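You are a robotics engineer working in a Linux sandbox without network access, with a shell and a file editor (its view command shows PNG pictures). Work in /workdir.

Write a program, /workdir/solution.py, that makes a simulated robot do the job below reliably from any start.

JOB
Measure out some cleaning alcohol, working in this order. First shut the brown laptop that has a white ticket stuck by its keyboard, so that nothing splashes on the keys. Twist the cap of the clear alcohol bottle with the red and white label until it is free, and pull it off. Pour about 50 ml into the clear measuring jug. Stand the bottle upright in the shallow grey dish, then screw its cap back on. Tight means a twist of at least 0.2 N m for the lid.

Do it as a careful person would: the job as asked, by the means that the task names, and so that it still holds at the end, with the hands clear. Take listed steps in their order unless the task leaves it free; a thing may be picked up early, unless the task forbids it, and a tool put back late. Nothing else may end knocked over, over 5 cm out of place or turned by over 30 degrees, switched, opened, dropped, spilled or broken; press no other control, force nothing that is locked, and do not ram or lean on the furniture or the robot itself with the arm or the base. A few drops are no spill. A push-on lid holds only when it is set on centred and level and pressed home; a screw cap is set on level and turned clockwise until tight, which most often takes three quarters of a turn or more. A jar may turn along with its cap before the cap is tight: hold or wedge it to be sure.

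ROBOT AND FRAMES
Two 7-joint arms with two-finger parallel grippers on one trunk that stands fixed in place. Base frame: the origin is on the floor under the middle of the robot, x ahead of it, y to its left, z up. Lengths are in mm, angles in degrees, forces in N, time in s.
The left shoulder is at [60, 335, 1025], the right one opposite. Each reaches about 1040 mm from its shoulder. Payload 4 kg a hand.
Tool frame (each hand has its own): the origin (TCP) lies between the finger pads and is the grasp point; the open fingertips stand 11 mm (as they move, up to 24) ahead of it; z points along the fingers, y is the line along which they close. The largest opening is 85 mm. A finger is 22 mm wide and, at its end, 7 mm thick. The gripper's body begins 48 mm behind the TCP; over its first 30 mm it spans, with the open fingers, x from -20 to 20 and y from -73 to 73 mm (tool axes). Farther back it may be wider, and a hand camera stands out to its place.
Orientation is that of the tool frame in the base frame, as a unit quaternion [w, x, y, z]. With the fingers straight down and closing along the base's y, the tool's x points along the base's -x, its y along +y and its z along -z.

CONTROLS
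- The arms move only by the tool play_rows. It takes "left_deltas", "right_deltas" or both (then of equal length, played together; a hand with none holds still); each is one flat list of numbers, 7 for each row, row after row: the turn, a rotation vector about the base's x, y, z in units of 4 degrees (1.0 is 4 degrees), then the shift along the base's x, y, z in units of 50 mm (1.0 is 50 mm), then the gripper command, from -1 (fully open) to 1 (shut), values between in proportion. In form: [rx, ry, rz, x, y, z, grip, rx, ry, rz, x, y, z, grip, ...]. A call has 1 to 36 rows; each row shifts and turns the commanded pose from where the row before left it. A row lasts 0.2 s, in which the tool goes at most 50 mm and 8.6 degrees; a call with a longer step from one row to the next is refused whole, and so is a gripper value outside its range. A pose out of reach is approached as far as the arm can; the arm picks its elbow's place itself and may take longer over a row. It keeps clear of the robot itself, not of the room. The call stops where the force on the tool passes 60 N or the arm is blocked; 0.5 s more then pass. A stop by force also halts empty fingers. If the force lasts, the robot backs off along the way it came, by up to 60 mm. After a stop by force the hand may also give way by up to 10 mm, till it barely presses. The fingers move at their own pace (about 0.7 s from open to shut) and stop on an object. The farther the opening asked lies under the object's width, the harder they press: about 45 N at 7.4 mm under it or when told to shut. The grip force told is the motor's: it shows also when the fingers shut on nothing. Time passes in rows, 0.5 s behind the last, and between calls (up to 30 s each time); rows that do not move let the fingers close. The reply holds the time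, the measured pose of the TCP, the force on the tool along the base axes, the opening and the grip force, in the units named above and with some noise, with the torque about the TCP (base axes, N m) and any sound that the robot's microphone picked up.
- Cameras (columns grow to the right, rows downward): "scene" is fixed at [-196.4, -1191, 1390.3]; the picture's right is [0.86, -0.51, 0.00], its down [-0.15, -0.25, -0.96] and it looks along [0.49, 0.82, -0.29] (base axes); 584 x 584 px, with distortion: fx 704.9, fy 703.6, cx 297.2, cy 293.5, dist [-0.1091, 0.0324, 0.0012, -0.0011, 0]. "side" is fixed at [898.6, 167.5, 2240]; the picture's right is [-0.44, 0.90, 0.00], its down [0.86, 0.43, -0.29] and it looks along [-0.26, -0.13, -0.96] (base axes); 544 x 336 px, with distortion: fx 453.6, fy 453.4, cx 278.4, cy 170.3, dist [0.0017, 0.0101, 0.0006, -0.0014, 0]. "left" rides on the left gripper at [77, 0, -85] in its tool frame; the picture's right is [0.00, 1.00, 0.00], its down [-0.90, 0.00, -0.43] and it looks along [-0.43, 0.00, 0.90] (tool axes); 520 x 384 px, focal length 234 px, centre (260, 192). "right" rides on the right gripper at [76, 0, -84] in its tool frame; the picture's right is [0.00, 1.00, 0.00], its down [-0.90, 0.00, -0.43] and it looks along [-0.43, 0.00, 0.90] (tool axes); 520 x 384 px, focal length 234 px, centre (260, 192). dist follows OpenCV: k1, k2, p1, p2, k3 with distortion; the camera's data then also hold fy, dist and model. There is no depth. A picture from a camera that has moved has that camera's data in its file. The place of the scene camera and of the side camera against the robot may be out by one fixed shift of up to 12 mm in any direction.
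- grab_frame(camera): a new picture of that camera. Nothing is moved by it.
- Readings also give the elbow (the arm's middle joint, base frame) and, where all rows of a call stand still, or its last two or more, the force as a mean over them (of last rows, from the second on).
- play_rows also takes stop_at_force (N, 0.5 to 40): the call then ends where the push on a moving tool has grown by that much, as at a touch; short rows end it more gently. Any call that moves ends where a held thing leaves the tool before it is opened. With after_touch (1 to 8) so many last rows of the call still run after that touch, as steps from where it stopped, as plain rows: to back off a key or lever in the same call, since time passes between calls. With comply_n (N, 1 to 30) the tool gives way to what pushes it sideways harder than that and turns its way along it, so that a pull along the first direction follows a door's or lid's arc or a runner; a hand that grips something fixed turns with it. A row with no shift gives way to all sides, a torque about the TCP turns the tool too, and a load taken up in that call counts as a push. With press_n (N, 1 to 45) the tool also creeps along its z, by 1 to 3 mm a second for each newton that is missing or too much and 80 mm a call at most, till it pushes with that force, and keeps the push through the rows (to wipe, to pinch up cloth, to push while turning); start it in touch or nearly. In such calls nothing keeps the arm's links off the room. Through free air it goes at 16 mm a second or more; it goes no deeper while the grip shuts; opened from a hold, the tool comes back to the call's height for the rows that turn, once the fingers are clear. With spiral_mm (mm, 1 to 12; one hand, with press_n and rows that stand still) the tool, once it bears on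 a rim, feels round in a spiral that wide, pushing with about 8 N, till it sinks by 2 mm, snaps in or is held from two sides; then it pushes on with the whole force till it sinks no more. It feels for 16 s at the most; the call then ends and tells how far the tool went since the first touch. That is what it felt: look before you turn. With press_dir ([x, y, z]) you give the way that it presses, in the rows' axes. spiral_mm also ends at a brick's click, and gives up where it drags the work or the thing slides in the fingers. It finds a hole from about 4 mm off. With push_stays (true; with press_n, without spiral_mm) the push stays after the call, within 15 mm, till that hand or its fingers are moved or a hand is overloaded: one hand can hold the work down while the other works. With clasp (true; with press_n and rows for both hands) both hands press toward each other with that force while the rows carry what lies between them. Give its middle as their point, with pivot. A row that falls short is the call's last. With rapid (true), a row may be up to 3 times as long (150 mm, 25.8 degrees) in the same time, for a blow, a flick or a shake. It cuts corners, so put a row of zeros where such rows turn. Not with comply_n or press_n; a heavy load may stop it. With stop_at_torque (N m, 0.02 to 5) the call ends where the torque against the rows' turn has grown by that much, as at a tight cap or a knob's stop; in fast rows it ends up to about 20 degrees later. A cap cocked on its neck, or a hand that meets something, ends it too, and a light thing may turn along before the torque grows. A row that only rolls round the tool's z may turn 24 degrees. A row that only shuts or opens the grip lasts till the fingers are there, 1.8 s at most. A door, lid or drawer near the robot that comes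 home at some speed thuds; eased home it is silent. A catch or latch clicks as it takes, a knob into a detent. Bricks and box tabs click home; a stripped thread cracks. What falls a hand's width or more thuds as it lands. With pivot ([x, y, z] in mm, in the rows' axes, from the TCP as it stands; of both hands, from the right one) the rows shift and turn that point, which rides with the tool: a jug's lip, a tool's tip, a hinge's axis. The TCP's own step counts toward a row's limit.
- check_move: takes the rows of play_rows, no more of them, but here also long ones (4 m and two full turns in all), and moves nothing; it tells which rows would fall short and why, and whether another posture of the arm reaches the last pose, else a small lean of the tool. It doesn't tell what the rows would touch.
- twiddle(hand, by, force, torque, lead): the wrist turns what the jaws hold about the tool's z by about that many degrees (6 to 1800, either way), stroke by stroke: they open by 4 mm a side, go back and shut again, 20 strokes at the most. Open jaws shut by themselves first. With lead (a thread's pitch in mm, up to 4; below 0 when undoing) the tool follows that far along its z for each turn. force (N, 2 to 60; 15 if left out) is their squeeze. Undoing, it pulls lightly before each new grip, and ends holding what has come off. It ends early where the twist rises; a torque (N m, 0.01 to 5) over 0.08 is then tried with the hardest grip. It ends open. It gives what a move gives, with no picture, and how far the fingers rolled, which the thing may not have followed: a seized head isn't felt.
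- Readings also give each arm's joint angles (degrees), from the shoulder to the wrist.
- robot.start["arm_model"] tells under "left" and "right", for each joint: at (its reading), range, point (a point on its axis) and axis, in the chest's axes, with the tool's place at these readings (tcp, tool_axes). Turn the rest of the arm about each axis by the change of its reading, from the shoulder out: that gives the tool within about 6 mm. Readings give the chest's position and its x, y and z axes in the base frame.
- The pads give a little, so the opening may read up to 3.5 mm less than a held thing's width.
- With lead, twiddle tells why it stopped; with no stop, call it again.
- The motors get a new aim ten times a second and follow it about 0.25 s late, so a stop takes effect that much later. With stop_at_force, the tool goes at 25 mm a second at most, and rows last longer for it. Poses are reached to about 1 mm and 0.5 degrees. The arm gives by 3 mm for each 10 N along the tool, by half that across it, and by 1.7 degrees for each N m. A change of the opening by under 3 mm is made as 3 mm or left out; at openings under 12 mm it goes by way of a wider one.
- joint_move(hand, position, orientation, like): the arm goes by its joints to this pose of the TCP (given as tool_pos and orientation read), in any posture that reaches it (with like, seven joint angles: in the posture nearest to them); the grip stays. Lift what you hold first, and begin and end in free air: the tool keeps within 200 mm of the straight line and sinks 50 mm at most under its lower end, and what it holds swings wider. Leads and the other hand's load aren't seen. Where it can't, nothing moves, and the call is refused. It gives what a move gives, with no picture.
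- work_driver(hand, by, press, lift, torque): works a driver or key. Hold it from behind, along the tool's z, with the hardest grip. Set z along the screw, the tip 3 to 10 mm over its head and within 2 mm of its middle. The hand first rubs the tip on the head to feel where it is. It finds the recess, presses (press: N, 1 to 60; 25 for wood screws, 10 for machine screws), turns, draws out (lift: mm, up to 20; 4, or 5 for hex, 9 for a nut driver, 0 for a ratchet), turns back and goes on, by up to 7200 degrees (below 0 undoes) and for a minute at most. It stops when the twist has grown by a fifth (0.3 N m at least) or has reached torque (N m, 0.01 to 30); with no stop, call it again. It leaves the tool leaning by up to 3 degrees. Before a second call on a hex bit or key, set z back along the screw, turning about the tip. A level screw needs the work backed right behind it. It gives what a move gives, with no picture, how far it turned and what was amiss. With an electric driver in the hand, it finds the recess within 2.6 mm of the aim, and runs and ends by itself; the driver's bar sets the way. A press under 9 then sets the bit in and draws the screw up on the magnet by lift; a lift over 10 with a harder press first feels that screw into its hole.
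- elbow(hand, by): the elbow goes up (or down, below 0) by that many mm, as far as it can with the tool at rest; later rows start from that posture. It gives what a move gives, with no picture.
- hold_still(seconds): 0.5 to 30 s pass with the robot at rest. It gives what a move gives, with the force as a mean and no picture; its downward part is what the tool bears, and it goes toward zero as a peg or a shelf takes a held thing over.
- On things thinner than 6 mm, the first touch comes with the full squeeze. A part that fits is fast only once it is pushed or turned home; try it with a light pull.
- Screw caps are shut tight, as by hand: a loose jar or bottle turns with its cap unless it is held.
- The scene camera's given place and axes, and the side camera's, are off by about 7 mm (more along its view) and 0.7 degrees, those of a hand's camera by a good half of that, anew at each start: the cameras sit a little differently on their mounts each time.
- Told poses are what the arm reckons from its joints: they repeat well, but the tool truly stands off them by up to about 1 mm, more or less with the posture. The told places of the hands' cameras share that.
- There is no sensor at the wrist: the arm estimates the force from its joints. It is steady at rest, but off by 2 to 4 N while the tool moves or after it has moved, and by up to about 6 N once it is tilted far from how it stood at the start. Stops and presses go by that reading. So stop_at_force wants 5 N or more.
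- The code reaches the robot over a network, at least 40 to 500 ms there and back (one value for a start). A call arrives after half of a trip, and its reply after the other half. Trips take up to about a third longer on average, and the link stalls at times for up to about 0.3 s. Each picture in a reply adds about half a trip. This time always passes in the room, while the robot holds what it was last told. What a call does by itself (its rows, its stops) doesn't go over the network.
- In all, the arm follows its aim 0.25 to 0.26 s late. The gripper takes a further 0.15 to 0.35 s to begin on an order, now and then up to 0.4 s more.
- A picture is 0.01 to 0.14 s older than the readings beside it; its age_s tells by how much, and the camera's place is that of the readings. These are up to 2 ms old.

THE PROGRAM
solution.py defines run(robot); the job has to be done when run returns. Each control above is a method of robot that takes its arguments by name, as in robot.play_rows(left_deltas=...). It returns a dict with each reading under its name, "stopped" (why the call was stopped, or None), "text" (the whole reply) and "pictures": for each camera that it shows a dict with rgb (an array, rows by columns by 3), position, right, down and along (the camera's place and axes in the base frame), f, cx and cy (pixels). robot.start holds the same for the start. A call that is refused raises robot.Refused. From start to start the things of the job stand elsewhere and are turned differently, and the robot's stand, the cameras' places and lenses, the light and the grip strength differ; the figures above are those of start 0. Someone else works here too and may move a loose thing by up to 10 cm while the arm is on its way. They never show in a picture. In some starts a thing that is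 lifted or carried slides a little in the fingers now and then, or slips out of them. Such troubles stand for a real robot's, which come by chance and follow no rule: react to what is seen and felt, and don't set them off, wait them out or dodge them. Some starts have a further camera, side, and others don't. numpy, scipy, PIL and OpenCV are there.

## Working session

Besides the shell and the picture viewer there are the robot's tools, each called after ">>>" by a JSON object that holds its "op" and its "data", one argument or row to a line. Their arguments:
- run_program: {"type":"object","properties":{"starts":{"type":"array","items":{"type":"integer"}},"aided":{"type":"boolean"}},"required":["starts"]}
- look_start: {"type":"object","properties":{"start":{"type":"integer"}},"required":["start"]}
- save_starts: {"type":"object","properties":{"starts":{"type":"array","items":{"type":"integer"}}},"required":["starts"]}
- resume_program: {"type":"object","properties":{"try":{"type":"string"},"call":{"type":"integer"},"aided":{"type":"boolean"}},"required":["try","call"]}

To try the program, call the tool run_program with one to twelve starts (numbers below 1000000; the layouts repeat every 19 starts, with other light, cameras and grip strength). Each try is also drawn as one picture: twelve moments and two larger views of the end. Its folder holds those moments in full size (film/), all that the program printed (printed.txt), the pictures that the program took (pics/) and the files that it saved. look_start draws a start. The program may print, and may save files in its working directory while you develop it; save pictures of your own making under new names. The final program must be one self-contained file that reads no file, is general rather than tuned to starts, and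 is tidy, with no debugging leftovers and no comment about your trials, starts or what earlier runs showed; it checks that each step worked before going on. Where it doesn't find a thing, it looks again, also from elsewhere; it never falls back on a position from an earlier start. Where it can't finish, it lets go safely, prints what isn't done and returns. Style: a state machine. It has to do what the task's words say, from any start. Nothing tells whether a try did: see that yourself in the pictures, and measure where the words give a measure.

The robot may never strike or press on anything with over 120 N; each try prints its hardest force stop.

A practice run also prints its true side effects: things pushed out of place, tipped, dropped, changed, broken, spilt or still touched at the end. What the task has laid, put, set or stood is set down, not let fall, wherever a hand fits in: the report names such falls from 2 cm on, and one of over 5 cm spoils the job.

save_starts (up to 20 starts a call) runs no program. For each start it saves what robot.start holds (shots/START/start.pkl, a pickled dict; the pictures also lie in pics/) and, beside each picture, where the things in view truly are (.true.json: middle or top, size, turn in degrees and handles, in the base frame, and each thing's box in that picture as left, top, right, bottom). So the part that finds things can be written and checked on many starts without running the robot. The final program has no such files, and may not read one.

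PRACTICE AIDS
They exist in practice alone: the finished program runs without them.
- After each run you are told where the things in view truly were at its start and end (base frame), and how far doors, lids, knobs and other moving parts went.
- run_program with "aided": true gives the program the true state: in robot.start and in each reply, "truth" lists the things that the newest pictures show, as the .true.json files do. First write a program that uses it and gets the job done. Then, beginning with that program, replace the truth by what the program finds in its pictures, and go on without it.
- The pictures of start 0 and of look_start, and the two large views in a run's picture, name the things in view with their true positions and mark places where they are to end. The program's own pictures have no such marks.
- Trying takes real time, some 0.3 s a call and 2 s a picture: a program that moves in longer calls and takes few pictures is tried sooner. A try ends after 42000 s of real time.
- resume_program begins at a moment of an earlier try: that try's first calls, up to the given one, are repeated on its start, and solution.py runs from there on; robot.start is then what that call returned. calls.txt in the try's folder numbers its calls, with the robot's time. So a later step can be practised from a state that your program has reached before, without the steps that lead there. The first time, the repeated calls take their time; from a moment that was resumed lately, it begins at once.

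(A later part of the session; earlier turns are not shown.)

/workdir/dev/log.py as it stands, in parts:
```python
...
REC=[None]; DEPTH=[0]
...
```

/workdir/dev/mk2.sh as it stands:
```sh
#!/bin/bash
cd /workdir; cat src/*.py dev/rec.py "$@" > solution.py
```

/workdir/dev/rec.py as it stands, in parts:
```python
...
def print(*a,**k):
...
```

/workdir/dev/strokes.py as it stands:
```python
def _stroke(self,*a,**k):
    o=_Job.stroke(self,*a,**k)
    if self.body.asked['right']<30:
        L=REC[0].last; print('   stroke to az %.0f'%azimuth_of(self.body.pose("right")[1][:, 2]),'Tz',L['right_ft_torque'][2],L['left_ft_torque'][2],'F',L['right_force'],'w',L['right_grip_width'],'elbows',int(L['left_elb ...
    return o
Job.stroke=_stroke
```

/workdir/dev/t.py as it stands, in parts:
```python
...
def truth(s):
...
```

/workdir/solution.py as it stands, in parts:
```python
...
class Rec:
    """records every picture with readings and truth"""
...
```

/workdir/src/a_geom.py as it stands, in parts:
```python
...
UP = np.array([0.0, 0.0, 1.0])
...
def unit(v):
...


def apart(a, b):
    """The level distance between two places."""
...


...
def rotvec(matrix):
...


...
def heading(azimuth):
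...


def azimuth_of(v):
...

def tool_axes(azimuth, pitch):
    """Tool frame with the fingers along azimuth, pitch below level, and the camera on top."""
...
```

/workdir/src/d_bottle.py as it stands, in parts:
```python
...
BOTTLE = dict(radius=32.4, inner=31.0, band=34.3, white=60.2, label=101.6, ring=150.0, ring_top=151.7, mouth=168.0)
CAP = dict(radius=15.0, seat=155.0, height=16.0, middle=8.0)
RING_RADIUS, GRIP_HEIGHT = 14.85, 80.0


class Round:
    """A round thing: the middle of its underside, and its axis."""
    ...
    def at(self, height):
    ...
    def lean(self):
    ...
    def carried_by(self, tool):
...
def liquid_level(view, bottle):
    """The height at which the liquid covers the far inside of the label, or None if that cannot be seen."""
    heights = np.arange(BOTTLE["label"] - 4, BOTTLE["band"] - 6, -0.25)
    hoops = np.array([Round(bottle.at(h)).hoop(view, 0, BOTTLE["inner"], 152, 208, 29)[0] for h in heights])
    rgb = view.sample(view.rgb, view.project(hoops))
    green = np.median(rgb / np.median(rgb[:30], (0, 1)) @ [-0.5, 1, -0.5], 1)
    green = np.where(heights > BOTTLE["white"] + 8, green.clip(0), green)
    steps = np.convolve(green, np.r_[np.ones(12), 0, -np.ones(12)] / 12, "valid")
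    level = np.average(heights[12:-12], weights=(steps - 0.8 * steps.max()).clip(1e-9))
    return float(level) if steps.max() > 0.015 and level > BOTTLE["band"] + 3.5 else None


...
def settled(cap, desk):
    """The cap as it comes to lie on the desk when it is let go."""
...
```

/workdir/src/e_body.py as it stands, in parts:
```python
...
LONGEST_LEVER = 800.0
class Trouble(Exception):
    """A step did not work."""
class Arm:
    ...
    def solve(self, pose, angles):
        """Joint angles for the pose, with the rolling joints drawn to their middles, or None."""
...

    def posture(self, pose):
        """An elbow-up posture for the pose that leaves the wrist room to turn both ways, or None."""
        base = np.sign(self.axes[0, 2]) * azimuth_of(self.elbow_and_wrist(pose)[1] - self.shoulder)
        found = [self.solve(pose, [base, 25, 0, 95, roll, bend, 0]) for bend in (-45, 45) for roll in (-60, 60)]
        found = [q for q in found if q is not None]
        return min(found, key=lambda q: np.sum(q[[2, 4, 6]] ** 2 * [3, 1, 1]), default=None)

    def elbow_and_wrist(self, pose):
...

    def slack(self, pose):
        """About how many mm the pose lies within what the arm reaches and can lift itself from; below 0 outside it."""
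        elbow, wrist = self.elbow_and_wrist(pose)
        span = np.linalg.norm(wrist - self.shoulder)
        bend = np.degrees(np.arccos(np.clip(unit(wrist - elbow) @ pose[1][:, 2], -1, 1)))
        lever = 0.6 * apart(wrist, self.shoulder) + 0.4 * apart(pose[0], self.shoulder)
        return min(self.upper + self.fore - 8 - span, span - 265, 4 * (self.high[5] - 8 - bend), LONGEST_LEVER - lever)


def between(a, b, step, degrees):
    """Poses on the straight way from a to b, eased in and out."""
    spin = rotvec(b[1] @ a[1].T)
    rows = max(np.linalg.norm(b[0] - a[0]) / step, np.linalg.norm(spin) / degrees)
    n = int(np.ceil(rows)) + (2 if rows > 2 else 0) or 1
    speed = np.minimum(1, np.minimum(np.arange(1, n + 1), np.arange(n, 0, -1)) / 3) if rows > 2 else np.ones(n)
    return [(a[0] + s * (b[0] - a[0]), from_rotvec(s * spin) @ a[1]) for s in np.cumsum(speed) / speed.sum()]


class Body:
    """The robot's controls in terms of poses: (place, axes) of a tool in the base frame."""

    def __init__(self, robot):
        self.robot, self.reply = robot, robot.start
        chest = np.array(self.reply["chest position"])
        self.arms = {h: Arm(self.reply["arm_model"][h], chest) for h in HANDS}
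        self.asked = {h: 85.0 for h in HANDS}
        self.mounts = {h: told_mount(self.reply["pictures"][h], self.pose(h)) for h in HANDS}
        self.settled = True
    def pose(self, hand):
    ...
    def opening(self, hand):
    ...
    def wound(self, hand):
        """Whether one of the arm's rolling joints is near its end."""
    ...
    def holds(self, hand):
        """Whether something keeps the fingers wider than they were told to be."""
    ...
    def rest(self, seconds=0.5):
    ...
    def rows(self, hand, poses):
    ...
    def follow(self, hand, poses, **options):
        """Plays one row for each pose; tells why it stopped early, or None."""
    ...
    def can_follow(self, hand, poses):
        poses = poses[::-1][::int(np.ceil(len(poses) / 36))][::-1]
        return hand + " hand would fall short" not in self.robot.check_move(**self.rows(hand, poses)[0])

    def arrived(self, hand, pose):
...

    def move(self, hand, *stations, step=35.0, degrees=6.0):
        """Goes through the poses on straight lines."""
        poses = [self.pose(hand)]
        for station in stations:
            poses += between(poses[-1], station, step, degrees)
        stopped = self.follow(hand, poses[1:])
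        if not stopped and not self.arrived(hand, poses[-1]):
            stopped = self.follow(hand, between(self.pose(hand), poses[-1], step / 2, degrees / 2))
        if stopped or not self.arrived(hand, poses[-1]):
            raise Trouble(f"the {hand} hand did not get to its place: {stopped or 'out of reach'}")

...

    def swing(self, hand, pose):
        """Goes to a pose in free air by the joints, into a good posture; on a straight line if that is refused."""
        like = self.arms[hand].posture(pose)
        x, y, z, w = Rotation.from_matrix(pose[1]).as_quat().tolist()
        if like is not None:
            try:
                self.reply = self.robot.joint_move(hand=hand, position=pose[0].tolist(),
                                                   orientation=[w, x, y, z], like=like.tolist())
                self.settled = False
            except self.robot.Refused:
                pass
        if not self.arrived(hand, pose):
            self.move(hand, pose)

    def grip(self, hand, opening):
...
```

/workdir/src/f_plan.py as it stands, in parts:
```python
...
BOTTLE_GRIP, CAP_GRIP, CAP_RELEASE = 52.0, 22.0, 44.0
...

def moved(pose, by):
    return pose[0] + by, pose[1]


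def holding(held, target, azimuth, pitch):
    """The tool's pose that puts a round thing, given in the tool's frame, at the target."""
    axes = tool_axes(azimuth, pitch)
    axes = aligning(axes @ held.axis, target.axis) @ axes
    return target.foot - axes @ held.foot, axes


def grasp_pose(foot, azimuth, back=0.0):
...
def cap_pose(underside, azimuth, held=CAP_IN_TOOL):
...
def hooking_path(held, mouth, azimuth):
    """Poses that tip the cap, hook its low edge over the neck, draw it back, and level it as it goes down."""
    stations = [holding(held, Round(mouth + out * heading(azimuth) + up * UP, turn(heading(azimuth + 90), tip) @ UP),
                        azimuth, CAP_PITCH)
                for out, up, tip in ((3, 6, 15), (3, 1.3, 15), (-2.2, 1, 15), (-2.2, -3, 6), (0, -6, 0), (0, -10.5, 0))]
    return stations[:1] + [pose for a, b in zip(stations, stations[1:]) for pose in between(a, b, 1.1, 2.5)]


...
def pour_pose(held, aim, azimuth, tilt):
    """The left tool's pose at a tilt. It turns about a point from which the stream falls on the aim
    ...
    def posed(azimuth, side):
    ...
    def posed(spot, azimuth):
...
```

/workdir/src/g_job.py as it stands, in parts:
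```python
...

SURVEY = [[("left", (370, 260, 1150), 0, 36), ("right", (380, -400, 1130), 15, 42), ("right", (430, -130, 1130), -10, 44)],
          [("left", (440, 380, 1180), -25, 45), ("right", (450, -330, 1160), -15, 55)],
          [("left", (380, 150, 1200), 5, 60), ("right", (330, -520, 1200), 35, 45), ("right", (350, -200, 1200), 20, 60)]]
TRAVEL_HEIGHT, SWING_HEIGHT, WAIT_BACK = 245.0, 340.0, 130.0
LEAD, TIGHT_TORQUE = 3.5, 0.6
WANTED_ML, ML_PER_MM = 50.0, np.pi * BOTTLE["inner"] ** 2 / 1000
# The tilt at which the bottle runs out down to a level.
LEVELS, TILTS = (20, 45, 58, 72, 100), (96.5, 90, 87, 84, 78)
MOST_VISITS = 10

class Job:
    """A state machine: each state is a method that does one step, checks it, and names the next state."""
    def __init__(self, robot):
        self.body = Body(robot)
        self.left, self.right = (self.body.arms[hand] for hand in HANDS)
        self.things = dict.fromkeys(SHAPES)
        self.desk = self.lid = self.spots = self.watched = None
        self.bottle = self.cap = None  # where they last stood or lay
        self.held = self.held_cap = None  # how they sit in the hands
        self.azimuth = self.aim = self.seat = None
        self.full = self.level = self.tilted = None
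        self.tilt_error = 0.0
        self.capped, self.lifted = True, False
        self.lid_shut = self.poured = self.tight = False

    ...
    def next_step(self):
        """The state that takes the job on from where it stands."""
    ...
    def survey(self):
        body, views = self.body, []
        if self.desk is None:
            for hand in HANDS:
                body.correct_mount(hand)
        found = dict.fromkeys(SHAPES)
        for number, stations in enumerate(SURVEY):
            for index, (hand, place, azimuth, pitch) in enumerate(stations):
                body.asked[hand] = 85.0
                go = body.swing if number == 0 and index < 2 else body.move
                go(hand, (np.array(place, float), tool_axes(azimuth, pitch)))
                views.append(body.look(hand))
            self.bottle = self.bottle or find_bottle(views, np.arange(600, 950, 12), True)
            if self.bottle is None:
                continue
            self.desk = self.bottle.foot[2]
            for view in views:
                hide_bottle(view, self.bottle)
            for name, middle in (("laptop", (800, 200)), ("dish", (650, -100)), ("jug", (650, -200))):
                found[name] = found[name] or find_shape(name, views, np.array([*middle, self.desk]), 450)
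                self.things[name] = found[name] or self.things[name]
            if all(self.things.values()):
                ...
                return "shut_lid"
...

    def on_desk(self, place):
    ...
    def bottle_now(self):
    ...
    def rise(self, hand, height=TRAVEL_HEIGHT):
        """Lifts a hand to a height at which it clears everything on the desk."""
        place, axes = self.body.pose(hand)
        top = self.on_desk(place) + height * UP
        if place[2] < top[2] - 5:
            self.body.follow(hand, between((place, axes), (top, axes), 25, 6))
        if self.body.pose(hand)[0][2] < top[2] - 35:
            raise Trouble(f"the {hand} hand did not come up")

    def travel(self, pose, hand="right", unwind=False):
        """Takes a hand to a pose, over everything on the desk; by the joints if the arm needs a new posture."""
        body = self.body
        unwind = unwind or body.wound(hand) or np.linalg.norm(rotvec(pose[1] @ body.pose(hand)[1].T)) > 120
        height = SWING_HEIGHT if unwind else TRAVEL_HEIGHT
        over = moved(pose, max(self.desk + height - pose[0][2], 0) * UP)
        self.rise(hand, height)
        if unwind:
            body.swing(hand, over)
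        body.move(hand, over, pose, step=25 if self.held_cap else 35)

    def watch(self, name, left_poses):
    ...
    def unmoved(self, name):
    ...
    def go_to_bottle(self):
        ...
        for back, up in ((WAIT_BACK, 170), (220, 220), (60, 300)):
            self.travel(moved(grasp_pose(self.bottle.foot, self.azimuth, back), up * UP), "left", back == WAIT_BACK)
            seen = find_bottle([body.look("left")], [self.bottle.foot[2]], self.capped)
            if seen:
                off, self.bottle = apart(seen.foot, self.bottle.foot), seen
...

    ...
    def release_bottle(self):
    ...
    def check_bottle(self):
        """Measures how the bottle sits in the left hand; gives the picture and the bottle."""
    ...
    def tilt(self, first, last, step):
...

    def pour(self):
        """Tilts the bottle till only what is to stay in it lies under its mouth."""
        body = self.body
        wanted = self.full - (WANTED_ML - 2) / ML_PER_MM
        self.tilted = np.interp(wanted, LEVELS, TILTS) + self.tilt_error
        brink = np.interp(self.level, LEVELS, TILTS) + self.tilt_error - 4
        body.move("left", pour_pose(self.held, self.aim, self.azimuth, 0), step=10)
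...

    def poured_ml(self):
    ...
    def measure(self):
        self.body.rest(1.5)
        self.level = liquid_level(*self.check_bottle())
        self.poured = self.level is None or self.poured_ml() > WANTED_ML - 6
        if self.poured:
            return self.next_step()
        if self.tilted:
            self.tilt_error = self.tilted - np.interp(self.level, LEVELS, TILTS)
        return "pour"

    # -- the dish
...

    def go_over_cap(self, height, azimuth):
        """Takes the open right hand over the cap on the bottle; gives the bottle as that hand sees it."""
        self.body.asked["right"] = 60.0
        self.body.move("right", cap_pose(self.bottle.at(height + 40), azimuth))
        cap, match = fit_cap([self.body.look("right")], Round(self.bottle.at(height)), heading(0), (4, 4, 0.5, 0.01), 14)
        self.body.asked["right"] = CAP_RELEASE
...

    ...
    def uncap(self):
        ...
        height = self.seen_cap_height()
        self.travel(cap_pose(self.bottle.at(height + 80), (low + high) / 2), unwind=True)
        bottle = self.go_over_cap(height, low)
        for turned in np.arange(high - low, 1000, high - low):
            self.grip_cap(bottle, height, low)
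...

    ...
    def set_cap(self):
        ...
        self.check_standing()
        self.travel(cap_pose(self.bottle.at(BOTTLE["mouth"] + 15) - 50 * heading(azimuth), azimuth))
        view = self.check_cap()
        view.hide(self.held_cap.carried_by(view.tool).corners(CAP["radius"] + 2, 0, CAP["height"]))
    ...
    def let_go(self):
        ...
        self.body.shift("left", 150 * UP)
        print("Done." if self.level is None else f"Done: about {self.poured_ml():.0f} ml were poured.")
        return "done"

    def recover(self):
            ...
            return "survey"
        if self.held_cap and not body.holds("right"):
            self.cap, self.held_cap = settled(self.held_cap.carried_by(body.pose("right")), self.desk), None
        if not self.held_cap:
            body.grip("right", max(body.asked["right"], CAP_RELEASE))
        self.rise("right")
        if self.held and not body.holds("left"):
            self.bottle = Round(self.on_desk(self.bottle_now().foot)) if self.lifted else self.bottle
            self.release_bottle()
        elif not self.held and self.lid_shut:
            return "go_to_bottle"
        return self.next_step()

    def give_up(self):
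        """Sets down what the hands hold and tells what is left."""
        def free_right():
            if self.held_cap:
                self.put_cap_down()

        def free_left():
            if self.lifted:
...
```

```bash
cd /workdir; cp -r src old/src_1420; python3 - <<'E'
import re
def sub(f,a,b):
    s=open(f).read(); assert s.count(a)==1,(f,a,s.count(a)); open(f,'w').write(s.replace(a,b))
f='src/e_body.py'
sub(f,'''    def posture(self, pose):
        """An elbow-up posture for the pose that leaves the wrist room to turn both ways, or None."""
        base = np.sign(self.axes[0, 2]) * azimuth_of(self.elbow_and_wrist(pose)[1] - self.shoulder)
        found = [self.solve(pose, [base, 25, 0, 95, roll, bend, 0]) for bend in (-45, 45) for roll in (-60, 60)]
        found = [q for q in found if q is not None]
        return min(found, key=lambda q: np.sum(q[[2, 4, 6]] ** 2 * [3, 1, 1]), default=None)
''','''    def postures(self, pose):
        """Elbow-up postures for the pose, first those that leave the wrist most room to turn both ways."""
        base = np.sign(self.axes[0, 2]) * azimuth_of(self.elbow_and_wrist(pose)[1] - self.shoulder)
        found = [self.solve(pose, [base, 25, 0, 95, roll, bend, 0]) for bend in (-45, 45) for roll in (-60, 60)]
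        found = sorted((q for q in found if q is not None), key=lambda q: np.sum(q[[2, 4, 6]] ** 2 * [3, 1, 1]))
        return [q for k, q in enumerate(found) if all(np.abs(q - better).max() > 30 for better in found[:k])]
''')
sub(f,'''    def slack(self, pose):
        """About how many mm the pose lies within what the arm reaches and can lift itself from; below 0 outside it."""
        elbow, wrist = self.elbow_and_wrist(pose)
        span = np.linalg.norm(wrist - self.shoulder)
        bend = np.degrees(np.arccos(np.clip(unit(wrist - elbow) @ pose[1][:, 2], -1, 1)))
        lever = 0.6 * apart(wrist, self.shoulder) + 0.4 * apart(pose[0], self.shoulder)
        return min(self.upper + self.fore - 8 - span, span - 265, 4 * (self.high[5] - 8 - bend), LONGEST_LEVER - lever)
''','''    def spare_reach(self, pose):
        """About how many mm farther out than this pose the arm reaches and can still lift itself."""
        wrist = pose[0] - self.hand * pose[1][:, 2]
        lever = 0.6 * apart(wrist, self.shoulder) + 0.4 * apart(pose[0], self.shoulder)
        return min(self.upper + self.fore - 8 - np.linalg.norm(wrist - self.shoulder), LONGEST_LEVER - lever)

    def slack(self, pose):
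        """About how many mm the pose lies within all the arm's limits; below 0 outside them."""
        elbow, wrist = self.elbow_and_wrist(pose)
        bend = np.degrees(np.arccos(np.clip(unit(wrist - elbow) @ pose[1][:, 2], -1, 1)))
        return min(self.spare_reach(pose), np.linalg.norm(wrist - self.shoulder) - 265, 4 * (self.high[5] - 8 - bend))

    def column(self, pose, top):
        """Poses from this one up to a height: straight up, but inward where the arm would not reach."""
        poses, inward = [pose], heading(azimuth_of(self.shoulder - pose[0]))
        for place, _ in between(pose, moved(pose, (top - pose[0][2]) * UP), 25, 1) if top > pose[0][2] + 5 else []:
            lifted = moved(poses[-1], (place[2] - poses[-1][0][2]) * UP)
            lack = min(0.15 * (place[2] - pose[0][2]), 30) - self.spare_reach(lifted)
            poses.append(moved(lifted, np.clip(lack, 0, 20) * inward))
        return poses
''')
sub(f,'''        poses = poses[::-1][::int(np.ceil(len(poses) / 36))][::-1]
        return hand + " hand would fall short" not in self.robot.check_move(**self.rows(hand, poses)[0])
''','''        poses = poses[::-1][::int(np.ceil(len(poses) / 36))][::-1]
        return "would fall short" not in self.robot.check_move(**self.rows(hand, poses)[0])["text"]
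''')
sub(f,'''    def move(self, hand, *stations, step=35.0, degrees=6.0):
        """Goes through the poses on straight lines."""
        poses = [self.pose(hand)]
        for station in stations:
            poses += between(poses[-1], station, step, degrees)
        stopped = self.follow(hand, poses[1:])
        if not stopped and not self.arrived(hand, poses[-1]):
            stopped = self.follow(hand, between(self.pose(hand), poses[-1], step / 2, degrees / 2))
''','''    def move(self, hand, *stations, step=35.0, degrees=6.0):
        """Goes through the poses on straight lines."""
        poses = way(self.pose(hand), *stations, step=step, degrees=degrees)
        stopped = self.follow(hand, poses)
        if not stopped and not self.arrived(hand, poses[-1]):
            stopped = self.follow(hand, between(self.pose(hand), poses[-1], step / 2, degrees / 2))
''')
sub(f,'''    def swing(self, hand, pose):
        """Goes to a pose in free air by the joints, into a good posture; on a straight line if that is refused."""
        like = self.arms[hand].posture(pose)
        x, y, z, w = Rotation.from_matrix(pose[1]).as_quat().tolist()
        if like is not None:
            try:
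                self.reply = self.robot.joint_move(hand=hand, position=pose[0].tolist(),
                                                   orientation=[w, x, y, z], like=like.tolist())
                self.settled = False
            except self.robot.Refused:
                pass
        if not self.arrived(hand, pose):
            self.move(hand, pose)
''','''    def swing(self, hand, pose, *onward):
        """Goes to a pose in free air by the joints, into a posture from which the arm can go on to the other poses."""
        x, y, z, w = Rotation.from_matrix(pose[1]).as_quat().tolist()
        postures = self.arms[hand].postures(pose)
        for like in postures + postures[:len(postures) > 1]:
            with contextlib.suppress(self.robot.Refused):
                self.reply = self.robot.joint_move(hand=hand, position=pose[0].tolist(),
                                                   orientation=[w, x, y, z], like=like.tolist())
                self.settled = False
                if self.reply["stopped"]:
                    raise Trouble(f"the {hand} arm was stopped: {self.reply['stopped']}")
                if self.can_follow(hand, way(pose, pose, *onward)):
                    break
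        if not self.arrived(hand, pose):
            self.move(hand, pose)
''')
sub(f,'''class Body:
''','''def way(*stations, step=35.0, degrees=6.0):
    """Poses on straight lines from the first station through the others."""
    return [pose for a, b in zip(stations, stations[1:]) for pose in between(a, b, step, degrees)]


class Body:
''')
sub(f,'''def between(a, b, step, degrees):''','''def moved(pose, by):
    return pose[0] + by, pose[1]


def between(a, b, step, degrees):''')
f='src/f_plan.py'
sub(f,'''def moved(pose, by):
    return pose[0] + by, pose[1]


''','')
sub(f,'''    """Poses that tip the cap, hook its low edge over the neck, draw it back, and level it as it goes down."""''','''    """Poses that tip the cap, hook its near edge over the neck, push it forward, and level it as it goes down."""''')
sub(f,'''((3, 6, 15), (3, 1.3, 15), (-2.2, 1, 15), (-2.2, -3, 6), (0, -6, 0), (0, -10.5, 0))]
    return stations[:1] + [pose for a, b in zip(stations, stations[1:]) for pose in between(a, b, 1.1, 2.5)]''','''((-3, 6, -15), (-3, 1.3, -15), (2.2, 1, -15), (2.2, -3, -6), (0, -6, 0), (0, -10.5, 0))]
    return stations[:1] + way(*stations, step=1.1, degrees=2.5)''')
f='src/g_job.py'
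sub(f,'''SURVEY = [[("left", (370, 260, 1150), 0, 36), ("right", (380, -400, 1130), 15, 42), ("right", (430, -130, 1130), -10, 44)],
          [("left", (440, 380, 1180), -25, 45), ("right", (450, -330, 1160), -15, 55)],
          [("left", (380, 150, 1200), 5, 60), ("right", (330, -520, 1200), 35, 45), ("right", (350, -200, 1200), 20, 60)]]
''','''# Stations for a hand: its place, azimuth and pitch.
PARKED = {"left": ((370, 260, 1150), 0, 36), "right": ((380, -400, 1130), 15, 42)}
SURVEY = [[("left", *PARKED["left"]), ("right", (430, -130, 1130), -10, 44), ("right", *PARKED["right"])],
          [("left", (440, 380, 1180), -25, 45), ("right", (450, -330, 1160), -15, 55)],
          [("left", (380, 150, 1200), 5, 60), ("right", (350, -200, 1200), 20, 60), ("right", (330, -520, 1200), 35, 45)]]
''')
sub(f,'''# The tilt at which the bottle runs out down to a level.
LEVELS, TILTS = (20, 45, 58, 72, 100), (96.5, 90, 87, 84, 78)
''','''# The tilt at which the bottle would run out down to a level, and the share of that which it does in one go.
LEVELS, TILTS, RUN_OUT = (0, 20, 45, 58, 72, 100), (103, 96.5, 90, 87, 84, 78), 0.67
''')
sub(f,'''        for number, stations in enumerate(SURVEY):
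            for index, (hand, place, azimuth, pitch) in enumerate(stations):
                body.asked[hand] = 85.0
                go = body.swing if number == 0 and index < 2 else body.move
                go(hand, (np.array(place, float), tool_axes(azimuth, pitch)))
''','''        for stations in SURVEY:
            for hand, *station in stations:
                body.swing(hand, posed(*station))
                if body.opening(hand) < 80:
                    body.grip(hand, 85.0)
''')
sub(f,'''        place, axes = self.body.pose(hand)
        top = self.on_desk(place) + height * UP
        if place[2] < top[2] - 5:
            self.body.follow(hand, between((place, axes), (top, axes), 25, 6))
        if self.body.pose(hand)[0][2] < top[2] - 35:
            raise Trouble(f"the {hand} hand did not come up")

    def travel(self, pose, hand="right", unwind=False):
        """Takes a hand to a pose, over everything on the desk; by the joints if the arm needs a new posture."""
        body = self.body
        unwind = unwind or body.wound(hand) or np.linalg.norm(rotvec(pose[1] @ body.pose(hand)[1].T)) > 120
        height = SWING_HEIGHT if unwind else TRAVEL_HEIGHT
        over = moved(pose, max(self.desk + height - pose[0][2], 0) * UP)
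        self.rise(hand, height)
        if unwind:
            body.swing(hand, over)
        body.move(hand, over, pose, step=25 if self.held_cap else 35)
''','''        self.body.follow(hand, self.body.arms[hand].column(self.body.pose(hand), self.desk + height)[1:])
        if self.body.pose(hand)[0][2] < self.desk + TRAVEL_HEIGHT - 35:
            raise Trouble(f"the {hand} hand did not come up")

    def travel(self, pose, *onward, hand="right"):
        """Takes a hand over everything on the desk to a pose from which it can go on to the others.
        Where the arm needs a new posture for that, it goes higher and by its joints."""
        body, arm = self.body, self.body.arms[hand]
        self.rise(hand)
        here, down = body.pose(hand), arm.column(pose, self.desk + TRAVEL_HEIGHT)[::-1]
        near = apart(here[0], pose[0]) < 120 and np.linalg.norm(rotvec(pose[1] @ here[1].T)) < 50
        if body.wound(hand) or not (near and body.can_follow(hand, way(here, *down, *onward))):
            down = arm.column(pose, self.desk + SWING_HEIGHT)[::-1]
            self.rise(hand, SWING_HEIGHT)
            body.swing(hand, *down, *onward)
        body.move(hand, *down, step=26)
''')
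sub(f,'''            self.travel(moved(grasp_pose(self.bottle.foot, self.azimuth, back), up * UP), "left", back == WAIT_BACK)
''','''            self.travel(moved(grasp_pose(self.bottle.foot, self.azimuth, back), up * UP),
                        *(grasp_pose(self.bottle.foot, self.azimuth, b) for b in (WAIT_BACK, 0)), hand="left")
''')
sub(f,'''        """Tilts the bottle till only what is to stay in it lies under its mouth."""
        body = self.body
        wanted = self.full - (WANTED_ML - 2) / ML_PER_MM
        self.tilted = np.interp(wanted, LEVELS, TILTS) + self.tilt_error
''','''        """Tilts the bottle for a few seconds, the first time for a little less than is wanted."""
        body = self.body
        self.planned = self.full - (WANTED_ML - (7 if self.poured_ml() < 10 else 0)) / ML_PER_MM
        self.tilted = self.tilt_for(self.planned) + self.tilt_error
''')
sub(f,'''    def pour(self):
''','''    def tilt_for(self, level):
        return np.interp(self.level - (self.level - level) / RUN_OUT, LEVELS, TILTS)

    def pour(self):
''')
sub(f,'''        self.level = liquid_level(*self.check_bottle())
        self.poured = self.level is None or self.poured_ml() > WANTED_ML - 6
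        if self.poured:
            return self.next_step()
        if self.tilted:
            self.tilt_error = self.tilted - np.interp(self.level, LEVELS, TILTS)
        return "pour"
''','''        level = liquid_level(*self.check_bottle())
        if level and self.tilted:
            self.tilt_error = self.tilted - self.tilt_for(level)
        self.level = level or min(self.planned, LOWEST_LEVEL)
        self.poured = self.poured_ml() > WANTED_ML - 5
        return self.next_step() if self.poured else "pour"
''')
sub(f,"self.full = self.level = self.tilted = None","self.full = self.level = self.planned = self.tilted = None")
sub(f,'''        self.travel(cap_pose(self.bottle.at(height + 80), (low + high) / 2), unwind=True)
        bottle = self.go_over_cap(height, low)
''','''        bottle = self.go_over_cap(height, low, high)
''')
sub(f,'''        self.travel(cap_pose(self.bottle.at(height + 80), (low + high) / 2), unwind=True)
        bottle = self.go_over_cap(height, high)
''','''        bottle = self.go_over_cap(height, high, low)
''')
sub(f,'''    def go_over_cap(self, height, azimuth):
        """Takes the open right hand over the cap on the bottle; gives the bottle as that hand sees it."""
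        self.body.asked["right"] = 60.0
        self.body.move("right", cap_pose(self.bottle.at(height + 40), azimuth))
''','''    def go_over_cap(self, height, first, last):
        """Takes the open right hand over the cap, for strokes between two azimuths; gives the bottle as it sees it."""
        self.body.asked["right"] = 60.0
        strokes = [cap_pose(self.bottle.at(height), a) for a in (first, last, first, last)]
        self.travel(cap_pose(self.bottle.at(height + 40), (first + last) / 2), *strokes)
        self.body.move("right", cap_pose(self.bottle.at(height + 40), first))
''')
sub(f,'''        self.travel(cap_pose(self.bottle.at(BOTTLE["mouth"] + 15) - 50 * heading(azimuth), azimuth))
''','''        self.travel(cap_pose(self.bottle.at(BOTTLE["mouth"] + 15) - 50 * heading(azimuth), azimuth),
                    *hooking_path(self.held_cap, self.bottle.at(BOTTLE["mouth"]), azimuth))
''')
sub(f,'''        print("Done." if self.level is None else f"Done: about {self.poured_ml():.0f} ml were poured.")
''','''        print(f"Done: about {self.poured_ml():.0f} ml were poured.")
''')
sub(f,'''        if self.held_cap and not body.holds("right"):
            self.cap, self.held_cap = settled(self.held_cap.carried_by(body.pose("right")), self.desk), None
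        if not self.held_cap:
            body.grip("right", max(body.asked["right"], CAP_RELEASE))
        self.rise("right")
        if self.held and not body.holds("left"):
            self.bottle = Round(self.on_desk(self.bottle_now().foot)) if self.lifted else self.bottle
            self.release_bottle()
        elif not self.held and self.lid_shut:
            return "go_to_bottle"
        return self.next_step()
''','''        if self.held and not body.holds("left"):
            self.bottle = Round(self.on_desk(self.bottle_now().foot)) if self.lifted else self.bottle
            self.release_bottle()
        if self.lifted and self.bottle_now().lean() > 20:
            body.move("left", pour_pose(self.held, self.aim, self.azimuth, 0))
        if self.held_cap and not body.holds("right"):
            self.cap, self.held_cap = settled(self.held_cap.carried_by(body.pose("right")), self.desk), None
        if not self.held_cap:
            body.grip("right", max(body.asked["right"], CAP_RELEASE))
        self.travel(posed(*PARKED["right"]))
        if not self.held:
            self.rise("left")
        return "go_to_bottle" if self.lid_shut and not self.held else self.next_step()
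''')
f='src/f_plan.py'
sub(f,'''def holding(held''','''def posed(place, azimuth, pitch):
    return np.array(place, float), tool_axes(azimuth, pitch)


def holding(held''')
f='src/d_bottle.py'
sub(f,'''RING_RADIUS, GRIP_HEIGHT = 14.85, 80.0''','''RING_RADIUS, GRIP_HEIGHT = 14.85, 80.0
LOWEST_LEVEL = BOTTLE["band"] + 3.5  # the liquid does not show below this''')
sub(f,'''level > BOTTLE["band"] + 3.5 else None''','''level > LOWEST_LEVEL else None''')
E
sed -i 's/def posed(place, azimuth, pitch):/def station(place, azimuth, pitch):/' src/f_plan.py
sed -i 's/for hand, \*station in stations:/for hand, *where in stations:/; s/posed(\*station)/station(*where)/; s/posed(\*PARKED/station(*PARKED/' src/g_job.py
grep -n "way = \|way," src/*.py | head; cat > dev/dry.py <<'E'
def _dry_pour(self):
    self.body.move("left", pour_pose(self.held, self.aim, self.azimuth, 0), step=10)
    stopped=self.body.follow("left", self.tilt(0, 40, 5))
    ok=self.unmoved("jug")
    print('   can pour',self.body.can_follow("left",self.tilt(40,97,5)+self.tilt(97,0,6)))
    self.body.move("left", pour_pose(self.held, self.aim, self.azimuth, 0))
    if not ok: return "go_to_jug"
    self.full=self.level+16.5; self.planned=self.level
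    return "measure"
Job.pour=_dry_pour
E
```

```text
src/c_flat.py:71:                way = round((azimuth_of(tangent) + yaw) / 22.5) % 16 * 22.5
src/c_flat.py:72:                if (way, *looks) not in evidence:
src/c_flat.py:74:                    evidence[(way, *looks)] = (total * weight).astype(np.float32)
src/c_flat.py:75:                plane += evidence[(way, *looks)][i:i + 2 * n + 1, j:j + 2 * n + 1]
src/g_job.py:257:        way = (pour_plan(self.left, self.held, jug)[2] + 5) * heading(azimuth_of(self.left.shoulder - jug.origin))
src/g_job.py:266:        body.shift("right", way, step=6)
```

```bash
cd /workdir; sed -i 's/\bway(/route(/g' src/e_body.py src/f_plan.py src/g_job.py; grep -n "route(" src/*.py | cut -c1-140; sed -i 's/            self.rise("left")$/            self.rise("left", SWING_HEIGHT)/' src/g_job.py
cat > dev/x5.py <<'E'
def run(robot):
    r=REC[0]=Rec(robot)
    b=Body.__new__(Body); b.robot=r; b.asked={'left':85.,'right':22.}; b.rest()
    p,R=b.pose('right'); az=azimuth_of(R[:,2]); d=heading(az); y=R[:,1]
    held=Round([-14.2,0,25.6],UP@R); c0=held.carried_by((p,R)).foot; n0=c0+[0.4,-1.0,-4.2]
    def st(tag):
        b.rest(); L=r.last; r.grab_frame(camera='left'); print(tag,'d',held.carried_by(b.pose('right')).foot-n0,'F',L['right_force'],'t',L['clock'],r.truth['lid']['centre'],r.truth['lid']['tilt'],r.truth['alcohol bottle']['centre'],r.truth['alcohol bottle']['tilt'])
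    for off in ((0,0),(1.5,0),(-1.5,0),(0,1.5),(0,-1.5),(1.5,1.5),(-1.5,-1.5),(-1.5,1.5),(1.5,-1.5),(2.5,0),(-2.5,0)):
        n=n0+off[0]*d+off[1]*y
        path=hooking_path(held,n,az)[:-5]
        b.move('right',moved(path[0],2*UP),step=3); b.move('right',path[0],step=3)
        s=b.follow('right',path[1:],stop_at_force=7)
        st('%s %s'%(off,'STOP' if s else 'ok'))
        b.follow('right',between(b.pose('right'),moved(b.pose('right'),14*UP),3,3))
E
dev/mk2.sh dev/log.py dev/x5.py; python3 -c "exec(open('solution.py').read())"
```

```text
src/e_body.py:96:def route(*stations, step=35.0, degrees=6.0):
src/e_body.py:173:        poses = route(self.pose(hand), *stations, step=step, degrees=degrees)
src/e_body.py:201:                if self.can_follow(hand, route(pose, pose, *onward)):
src/f_plan.py:76:    return stations[:1] + route(*stations, step=1.1, degrees=2.5)
src/g_job.py:119:        if body.wound(hand) or not (near and body.can_follow(hand, route(here, *down, *onward))):
```

>>> {"op": "resume_program", "data": {
  "try": "017_start150",
  "call": 140,
  "aided": true
}}

```text
start 150: the program ran to its end; ended at 445 s after 67 calls; force stops 0; side effects: alcohol bottle/cap is still touched; picture: runs/021_start150/film.png
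truly, at the start (base frame, mm): ticketed laptop lid middle [859.0, 194.0, 914.0], turned to 70.0 degrees (shut 0.0, open 112.0); alcohol bottle middle [571.0, -67.0, 844.0], turned -92.0 degrees; measuring jug middle [710.0, -458.0, 832.0], turned -120.0 degrees; parts dish middle [800.0, -170.0, 766.0], turned 90.0 degrees; lid middle [571.0, -67.0, 923.0], turned -92.0 degrees
truly, at the end (base frame, mm): ticketed laptop lid middle [768.0, 192.0, 786.0], turned to -0.0 degrees (shut 0.0, open 112.0); alcohol bottle middle [800.0, -172.0, 848.0], turned -92.0 degrees; measuring jug middle [707.0, -450.0, 832.0], turned -116.0 degrees; parts dish middle [800.0, -170.0, 766.0], turned 90.0 degrees; lid middle [799.0, -174.0, 948.0], turned -99.0 degrees; mains lead middle [951.0, -270.0, 772.0]; charger lead middle [852.0, -346.0, 763.0]; loose mains plug middle [1064.0, -291.0, 767.0], turned -33.0 degrees; laptop charger middle [900.0, -450.0, 775.0], turned 0.0 degrees; ticketed laptop middle [770.0, 192.0, 770.0], turned -89.0 degrees; charger tip middle [1039.0, -410.0, 764.0], turned 11.0 degrees
truly, parts that move: ticketed laptop lid turns from 0 (shut) to 112 (open) degrees: 70 at the start, -0 to 70 on the way, -0 at the end
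```

```bash
cd /workdir; cut -c1-200 runs/021_start150/log.txt; dev/mk2.sh dev/log.py dev/dry.py dev/strokes.py
```

```text
(0, 0) ok d [-0.2 -0.2 -7.7] F [0.0, 0.2, 2.2] t 307.3 [800.0, -172.0, 933.0] 1 [800.0, -172.0, 848.0] 0
(1.5, 0) ok d [ 1.5  0.5 -6.8] F [-1.8, -0.4, 3.1] t 320.7 [802.0, -172.0, 934.0] 1 [800.0, -172.0, 848.0] 0
(-1.5, 0) ok d [-0.  -1.1 -5.9] F [0.0, 2.5, 2.7] t 334.5 [800.0, -173.0, 935.0] 1 [800.0, -172.0, 848.0] 0
(0, 1.5) ok d [ 1.9 -0.5 -0.8] F [-0.7, -0.8, 8.4] t 348.0 [802.0, -173.0, 940.0] 1 [800.0, -172.0, 848.0] 0
(0, -1.5) ok d [-0.8  0.4 -6.3] F [-1.1, 0.7, 2.3] t 361.6 [799.0, -172.0, 934.0] 1 [800.0, -172.0, 848.0] 0
(1.5, 1.5) ok d [ 1.8  0.4 -7.3] F [-0.6, 1.7, 1.6] t 374.9 [802.0, -172.0, 934.0] 1 [801.0, -172.0, 848.0] 0
(-1.5, -1.5) ok d [-1.6 -0.5 -6.2] F [-0.3, 1.6, 3.5] t 388.7 [799.0, -173.0, 934.0] 0 [800.0, -172.0, 848.0] 0
   [play_rows] stopped in row 23 (right hand): force
(-1.5, 1.5) STOP d [ 1.4 -0.3  0. ] F [0.0, 1.1, 2.2] t 401.3 [801.0, -174.0, 941.0] 6 [800.0, -172.0, 848.0] 0
(1.5, -1.5) ok d [-1.   1.9 -7.4] F [1.7, 1.3, 2.1] t 414.9 [799.0, -170.0, 933.0] 1 [800.0, -171.0, 848.0] 0
(2.5, 0) ok d [ 1.1  2.  -6.6] F [-1.2, 1.0, 3.5] t 428.5 [801.0, -170.0, 934.0] 1 [800.0, -171.0, 848.0] 0
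(-2.5, 0) ok d [-0.6 -1.5 -6.6] F [0.0, 2.0, 1.8] t 442.4 [799.0, -174.0, 934.0] 0 [800.0, -172.0, 848.0] 0
```

>>> {"op": "run_program", "data": {
  "starts": [165,167,172,158,159,161,166,168],
  "aided": true
}}

```text
start 165: the program ran to its end; ended at 460 s after 224 calls; force stops 0; side effects: none; picture: runs/022_start165/film.png
truly, at the start (base frame, mm): ticketed laptop lid middle [909.0, 194.0, 914.0], turned to 70.0 degrees (shut 0.0, open 112.0); alcohol bottle middle [581.0, -114.0, 844.0], turned 44.0 degrees; measuring jug middle [654.0, -291.0, 832.0], turned -108.0 degrees; parts dish middle [850.0, -170.0, 766.0], turned 90.0 degrees; lid middle [581.0, -114.0, 923.0], turned 44.0 degrees
truly, at the end (base frame, mm): ticketed laptop lid middle [818.0, 192.0, 786.0], turned to -0.0 degrees (shut 0.0, open 112.0); alcohol bottle middle [845.0, -169.0, 848.0], turned 42.0 degrees; measuring jug middle [654.0, -291.0, 832.0], turned -108.0 degrees; parts dish middle [850.0, -170.0, 766.0], turned 90.0 degrees; lid middle [845.0, -169.0, 927.0], turned 115.0 degrees; mains lead middle [1002.0, -270.0, 772.0]; charger lead middle [899.0, -350.0, 763.0]; ticketed laptop middle [820.0, 192.0, 770.0], turned -89.0 degrees; loose mains plug middle [1114.0, -291.0, 767.0], turned -33.0 degrees; laptop charger middle [950.0, -450.0, 775.0], turned 0.0 degrees; charger tip middle [1089.0, -410.0, 765.0], turned 11.0 degrees
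truly, parts that move: ticketed laptop lid turns from 0 (shut) to 112 (open) degrees: 70 at the start, -0 to 70 on the way, -0 at the end; ticketed laptop power button slides from 0 (shut) to 2 (open) mm: -0 at the start, -0 to -0 on the way, -0 at the end; ticketed laptop test button slides from 0 (shut) to 2 (open) mm: -0 at the start, -0 to -0 on the way, -0 at the end; right desk top drawer slides from 0 (shut) to 430 (open) mm: 0 at the start, 0 to 0 on the way, 0 at the end; right desk second drawer slides from 0 (shut) to 430 (open) mm: 0 at the start, 0 to 0 on the way, 0 at the end

start 167: the program ran to its end; ended at 1189 s after 757 calls; force stops 0; side effects: none; picture: runs/022_start167/film.png
truly, at the start (base frame, mm): ticketed laptop lid middle [759.0, 144.0, 914.0], turned to 70.0 degrees (shut 0.0, open 112.0); alcohol bottle middle [547.0, -258.0, 844.0], turned -148.0 degrees; measuring jug middle [579.0, -457.0, 832.0], turned -16.0 degrees; parts dish middle [700.0, -220.0, 766.0], turned 90.0 degrees; lid middle [547.0, -258.0, 923.0], turned -149.0 degrees; computer mouse middle [588.0, 599.0, 777.0], turned -80.0 degrees
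truly, at the end (base frame, mm): 
truly, parts that move: ticketed laptop lid turns from 0 (shut) to 112 (open) degrees: 70 at the start, -0 to 70 on the way, -0 at the end; ticketed laptop power button slides from 0 (shut) to 2 (open) mm: -0 at the start, -0 to -0 on the way, -0 at the end; right desk top drawer slides from 0 (shut) to 430 (open) mm: 0 at the start, 0 to 0 on the way, 0 at the end; right desk second drawer slides from 0 (shut) to 430 (open) mm: 0 at the start, 0 to 0 on the way, 0 at the end

start 172: the program ran to its end; ended at 620 s after 383 calls; force stops 0; side effects: none; picture: runs/022_start172/film.png
truly, at the start (base frame, mm): ticketed laptop lid middle [909.0, 144.0, 914.0], turned to 70.0 degrees (shut 0.0, open 112.0); alcohol bottle middle [686.0, -186.0, 844.0], turned 96.0 degrees; measuring jug middle [603.0, -393.0, 832.0], turned 6.0 degrees; parts dish middle [850.0, -220.0, 766.0], turned 90.0 degrees; lid middle [686.0, -186.0, 923.0], turned 96.0 degrees
truly, at the end (base frame, mm): ticketed laptop lid middle [818.0, 142.0, 786.0], turned to -0.0 degrees (shut 0.0, open 112.0); alcohol bottle middle [840.0, -218.0, 848.0], turned 107.0 degrees; measuring jug middle [603.0, -393.0, 832.0], turned 6.0 degrees; parts dish middle [849.0, -220.0, 766.0], turned 90.0 degrees; lid middle [840.0, -218.0, 927.0], turned 162.0 degrees; mains lead middle [1001.0, -320.0, 772.0]; charger lead middle [899.0, -400.0, 763.0]; ticketed laptop middle [820.0, 142.0, 770.0], turned -89.0 degrees; loose mains plug middle [1114.0, -341.0, 767.0], turned -33.0 degrees; laptop charger middle [950.0, -500.0, 775.0], turned 0.0 degrees; charger tip middle [1089.0, -460.0, 765.0], turned 11.0 degrees
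truly, parts that move: ticketed laptop lid turns from 0 (shut) to 112 (open) degrees: 70 at the start, -0 to 70 on the way, -0 at the end; ticketed laptop test button slides from 0 (shut) to 2 (open) mm: -0 at the start, -0 to -0 on the way, -0 at the end; right desk top drawer slides from 0 (shut) to 430 (open) mm: 0 at the start, 0 to 0 on the way, 0 at the end; right desk second drawer slides from 0 (shut) to 430 (open) mm: 0 at the start, 0 to 0 on the way, 0 at the end

start 158: the program ran to its end; ended at 413 s after 194 calls; force stops 0; side effects: none; picture: runs/022_start158/film.png
truly, at the start (base frame, mm): ticketed laptop lid middle [859.0, 294.0, 914.0], turned to 70.0 degrees (shut 0.0, open 112.0); alcohol bottle middle [546.0, -43.0, 844.0], turned 178.0 degrees; measuring jug middle [722.0, -329.0, 832.0], turned 18.0 degrees; parts dish middle [800.0, -70.0, 766.0], turned 90.0 degrees; lid middle [546.0, -43.0, 923.0], turned 178.0 degrees
truly, at the end (base frame, mm): ticketed laptop lid middle [768.0, 292.0, 786.0], turned to -0.0 degrees (shut 0.0, open 112.0); alcohol bottle middle [796.0, -77.0, 848.0], turned -180.0 degrees; measuring jug middle [722.0, -329.0, 832.0], turned 18.0 degrees; parts dish middle [800.0, -70.0, 766.0], turned 90.0 degrees; lid middle [796.0, -77.0, 927.0], turned -85.0 degrees; mains lead middle [950.0, -171.0, 771.0]; charger lead middle [851.0, -244.0, 763.0]; ticketed laptop middle [770.0, 292.0, 770.0], turned -89.0 degrees; laptop charger middle [900.0, -350.0, 775.0], turned 0.0 degrees; loose mains plug middle [1064.0, -191.0, 767.0], turned -33.0 degrees; charger tip middle [1039.0, -310.0, 765.0], turned 11.0 degrees
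truly, parts that move: ticketed laptop lid turns from 0 (shut) to 112 (open) degrees: 70 at the start, -0 to 70 on the way, -0 at the end; ticketed laptop power button slides from 0 (shut) to 2 (open) mm: -0 at the start, -0 to -0 on the way, -0 at the end; ticketed laptop test button slides from 0 (shut) to 2 (open) mm: -0 at the start, -0 to -0 on the way, -0 at the end; right desk top drawer slides from 0 (shut) to 430 (open) mm: 0 at the start, 0 to 0 on the way, 0 at the end; right desk second drawer slides from 0 (shut) to 430 (open) mm: 0 at the start, 0 to 0 on the way, 0 at the end

start 159: the program ran to its end; ended at 454 s after 196 calls; force stops 0; side effects: none; picture: runs/022_start159/film.png
truly, at the start (base frame, mm): ticketed laptop lid middle [859.0, 244.0, 914.0], turned to 70.0 degrees (shut 0.0, open 112.0); alcohol bottle middle [698.0, -58.0, 844.0], turned -165.0 degrees; measuring jug middle [542.0, -159.0, 832.0], turned -105.0 degrees; parts dish middle [800.0, -120.0, 766.0], turned 90.0 degrees; lid middle [698.0, -58.0, 923.0], turned -165.0 degrees
truly, at the end (base frame, mm): ticketed laptop lid middle [768.0, 242.0, 786.0], turned to -0.0 degrees (shut 0.0, open 112.0); alcohol bottle middle [797.0, -117.0, 848.0], turned -148.0 degrees; measuring jug middle [542.0, -159.0, 832.0], turned -105.0 degrees; parts dish middle [800.0, -120.0, 766.0], turned 90.0 degrees; lid middle [797.0, -117.0, 927.0], turned -76.0 degrees; mains lead middle [952.0, -220.0, 772.0]; charger lead middle [849.0, -300.0, 763.0]; ticketed laptop middle [770.0, 242.0, 770.0], turned -89.0 degrees; loose mains plug middle [1064.0, -241.0, 767.0], turned -33.0 degrees; laptop charger middle [900.0, -400.0, 775.0], turned 0.0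 degrees; charger tip middle [1039.0, -360.0, 765.0], turned 11.0 degrees
truly, parts that move: ticketed laptop lid turns from 0 (shut) to 112 (open) degrees: 70 at the start, -0 to 70 on the way, -0 at the end; right desk top drawer slides from 0 (shut) to 430 (open) mm: 0 at the start, 0 to 0 on the way, 0 at the end; right desk second drawer slides from 0 (shut) to 430 (open) mm: 0 at the start, 0 to 0 on the way, 0 at the end

start 161: the program ran to its end; ended at 306 s after 201 calls; force stops 0; side effects: alcohol bottle is still touched; picture: runs/022_start161/film.png
truly, at the start (base frame, mm): ticketed laptop lid middle [809.0, 144.0, 914.0], turned to 70.0 degrees (shut 0.0, open 112.0); alcohol bottle middle [650.0, -240.0, 844.0], turned -27.0 degrees; measuring jug middle [554.0, -415.0, 832.0], turned -24.0 degrees; parts dish middle [750.0, -220.0, 766.0], turned 90.0 degrees; lid middle [650.0, -240.0, 923.0], turned -27.0 degrees; computer mouse middle [638.0, 599.0, 777.0], turned -80.0 degrees
truly, at the end (base frame, mm): ticketed laptop lid middle [718.0, 142.0, 786.0], turned to -0.0 degrees (shut 0.0, open 112.0); alcohol bottle middle [650.0, -240.0, 846.0], turned -24.0 degrees; measuring jug middle [554.0, -415.0, 832.0], turned -24.0 degrees; parts dish middle [750.0, -220.0, 766.0], turned 90.0 degrees; lid middle [506.0, -240.0, 768.0], turned -118.0 degrees; charger lead middle [799.0, -400.0, 763.0]; mains lead middle [902.0, -320.0, 772.0]; laptop charger middle [850.0, -500.0, 775.0], turned 0.0 degrees; loose mains plug middle [1014.0, -341.0, 767.0], turned -33.0 degrees; ticketed laptop middle [720.0, 142.0, 770.0], turned -89.0 degrees; charger tip middle [989.0, -460.0, 765.0], turned 11.0 degrees
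truly, parts that move: ticketed laptop lid turns from 0 (shut) to 112 (open) degrees: 70 at the start, -0 to 70 on the way, -0 at the end; right desk top drawer slides from 0 (shut) to 430 (open) mm: 0 at the start, 0 to 0 on the way, 0 at the end; right desk second drawer slides from 0 (shut) to 430 (open) mm: 0 at the start, 0 to 0 on the way, 0 at the end

start 166: the program ran to its end; ended at 383 s after 201 calls; force stops 0; side effects: none; picture: runs/022_start166/film.png
truly, at the start (base frame, mm): ticketed laptop lid middle [709.0, 144.0, 914.0], turned to 70.0 degrees (shut 0.0, open 112.0); alcohol bottle middle [406.0, -120.0, 844.0], turned -68.0 degrees; measuring jug middle [425.0, -446.0, 832.0], turned 63.0 degrees; parts dish middle [650.0, -220.0, 766.0], turned 90.0 degrees; lid middle [406.0, -120.0, 923.0], turned -68.0 degrees; computer mouse middle [538.0, 599.0, 777.0], turned -80.0 degrees
truly, at the end (base frame, mm): ticketed laptop lid middle [618.0, 142.0, 786.0], turned to -0.0 degrees (shut 0.0, open 112.0); alcohol bottle middle [644.0, -220.0, 848.0], turned -57.0 degrees; measuring jug middle [425.0, -446.0, 832.0], turned 63.0 degrees; parts dish middle [650.0, -220.0, 766.0], turned 90.0 degrees; lid middle [644.0, -220.0, 927.0], turned 10.0 degrees; mains lead middle [802.0, -320.0, 772.0]; charger lead middle [699.0, -400.0, 763.0]; ticketed laptop middle [620.0, 142.0, 770.0], turned -89.0 degrees; laptop charger middle [750.0, -500.0, 775.0], turned 0.0 degrees; loose mains plug middle [914.0, -341.0, 767.0], turned -33.0 degrees; charger tip middle [889.0, -460.0, 765.0], turned 11.0 degrees
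truly, parts that move: ticketed laptop lid turns from 0 (shut) to 112 (open) degrees: 70 at the start, -0 to 70 on the way, -0 at the end; ticketed laptop power button slides from 0 (shut) to 2 (open) mm: -0 at the start, -0 to -0 on the way, -0 at the end; right desk top drawer slides from 0 (shut) to 430 (open) mm: 0 at the start, 0 to 0 on the way, 0 at the end; right desk second drawer slides from 0 (shut) to 430 (open) mm: 0 at the start, 0 to 0 on the way, 0 at the end

start 168: the program ran to its end; ended at 320 s after 194 calls; force stops 0; side effects: none; picture: runs/022_start168/film.png
truly, at the start (base frame, mm): ticketed laptop lid middle [759.0, 294.0, 914.0], turned to 70.0 degrees (shut 0.0, open 112.0); alcohol bottle middle [461.0, 152.0, 844.0], turned -140.0 degrees; measuring jug middle [574.0, -241.0, 832.0], turned 18.0 degrees; parts dish middle [700.0, -70.0, 766.0], turned 90.0 degrees; lid middle [461.0, 152.0, 923.0], turned -140.0 degrees
truly, at the end (base frame, mm): 
truly, parts that move: ticketed laptop lid turns from 0 (shut) to 112 (open) degrees: 70 at the start, -0 to 70 on the way, -0 at the end; ticketed laptop power button slides from 0 (shut) to 2 (open) mm: -0 at the start, -0 to -0 on the way, -0 at the end; ticketed laptop test button slides from 0 (shut) to 2 (open) mm: -0 at the start, -0 to -0 on the way, -0 at the end; right desk top drawer slides from 0 (shut) to 430 (open) mm: 0 at the start, 0 to 0 on the way, 0 at the end; right desk second drawer slides from 0 (shut) to 430 (open) mm: 0 at the start, 0 to 0 on the way, 0 at the end
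```

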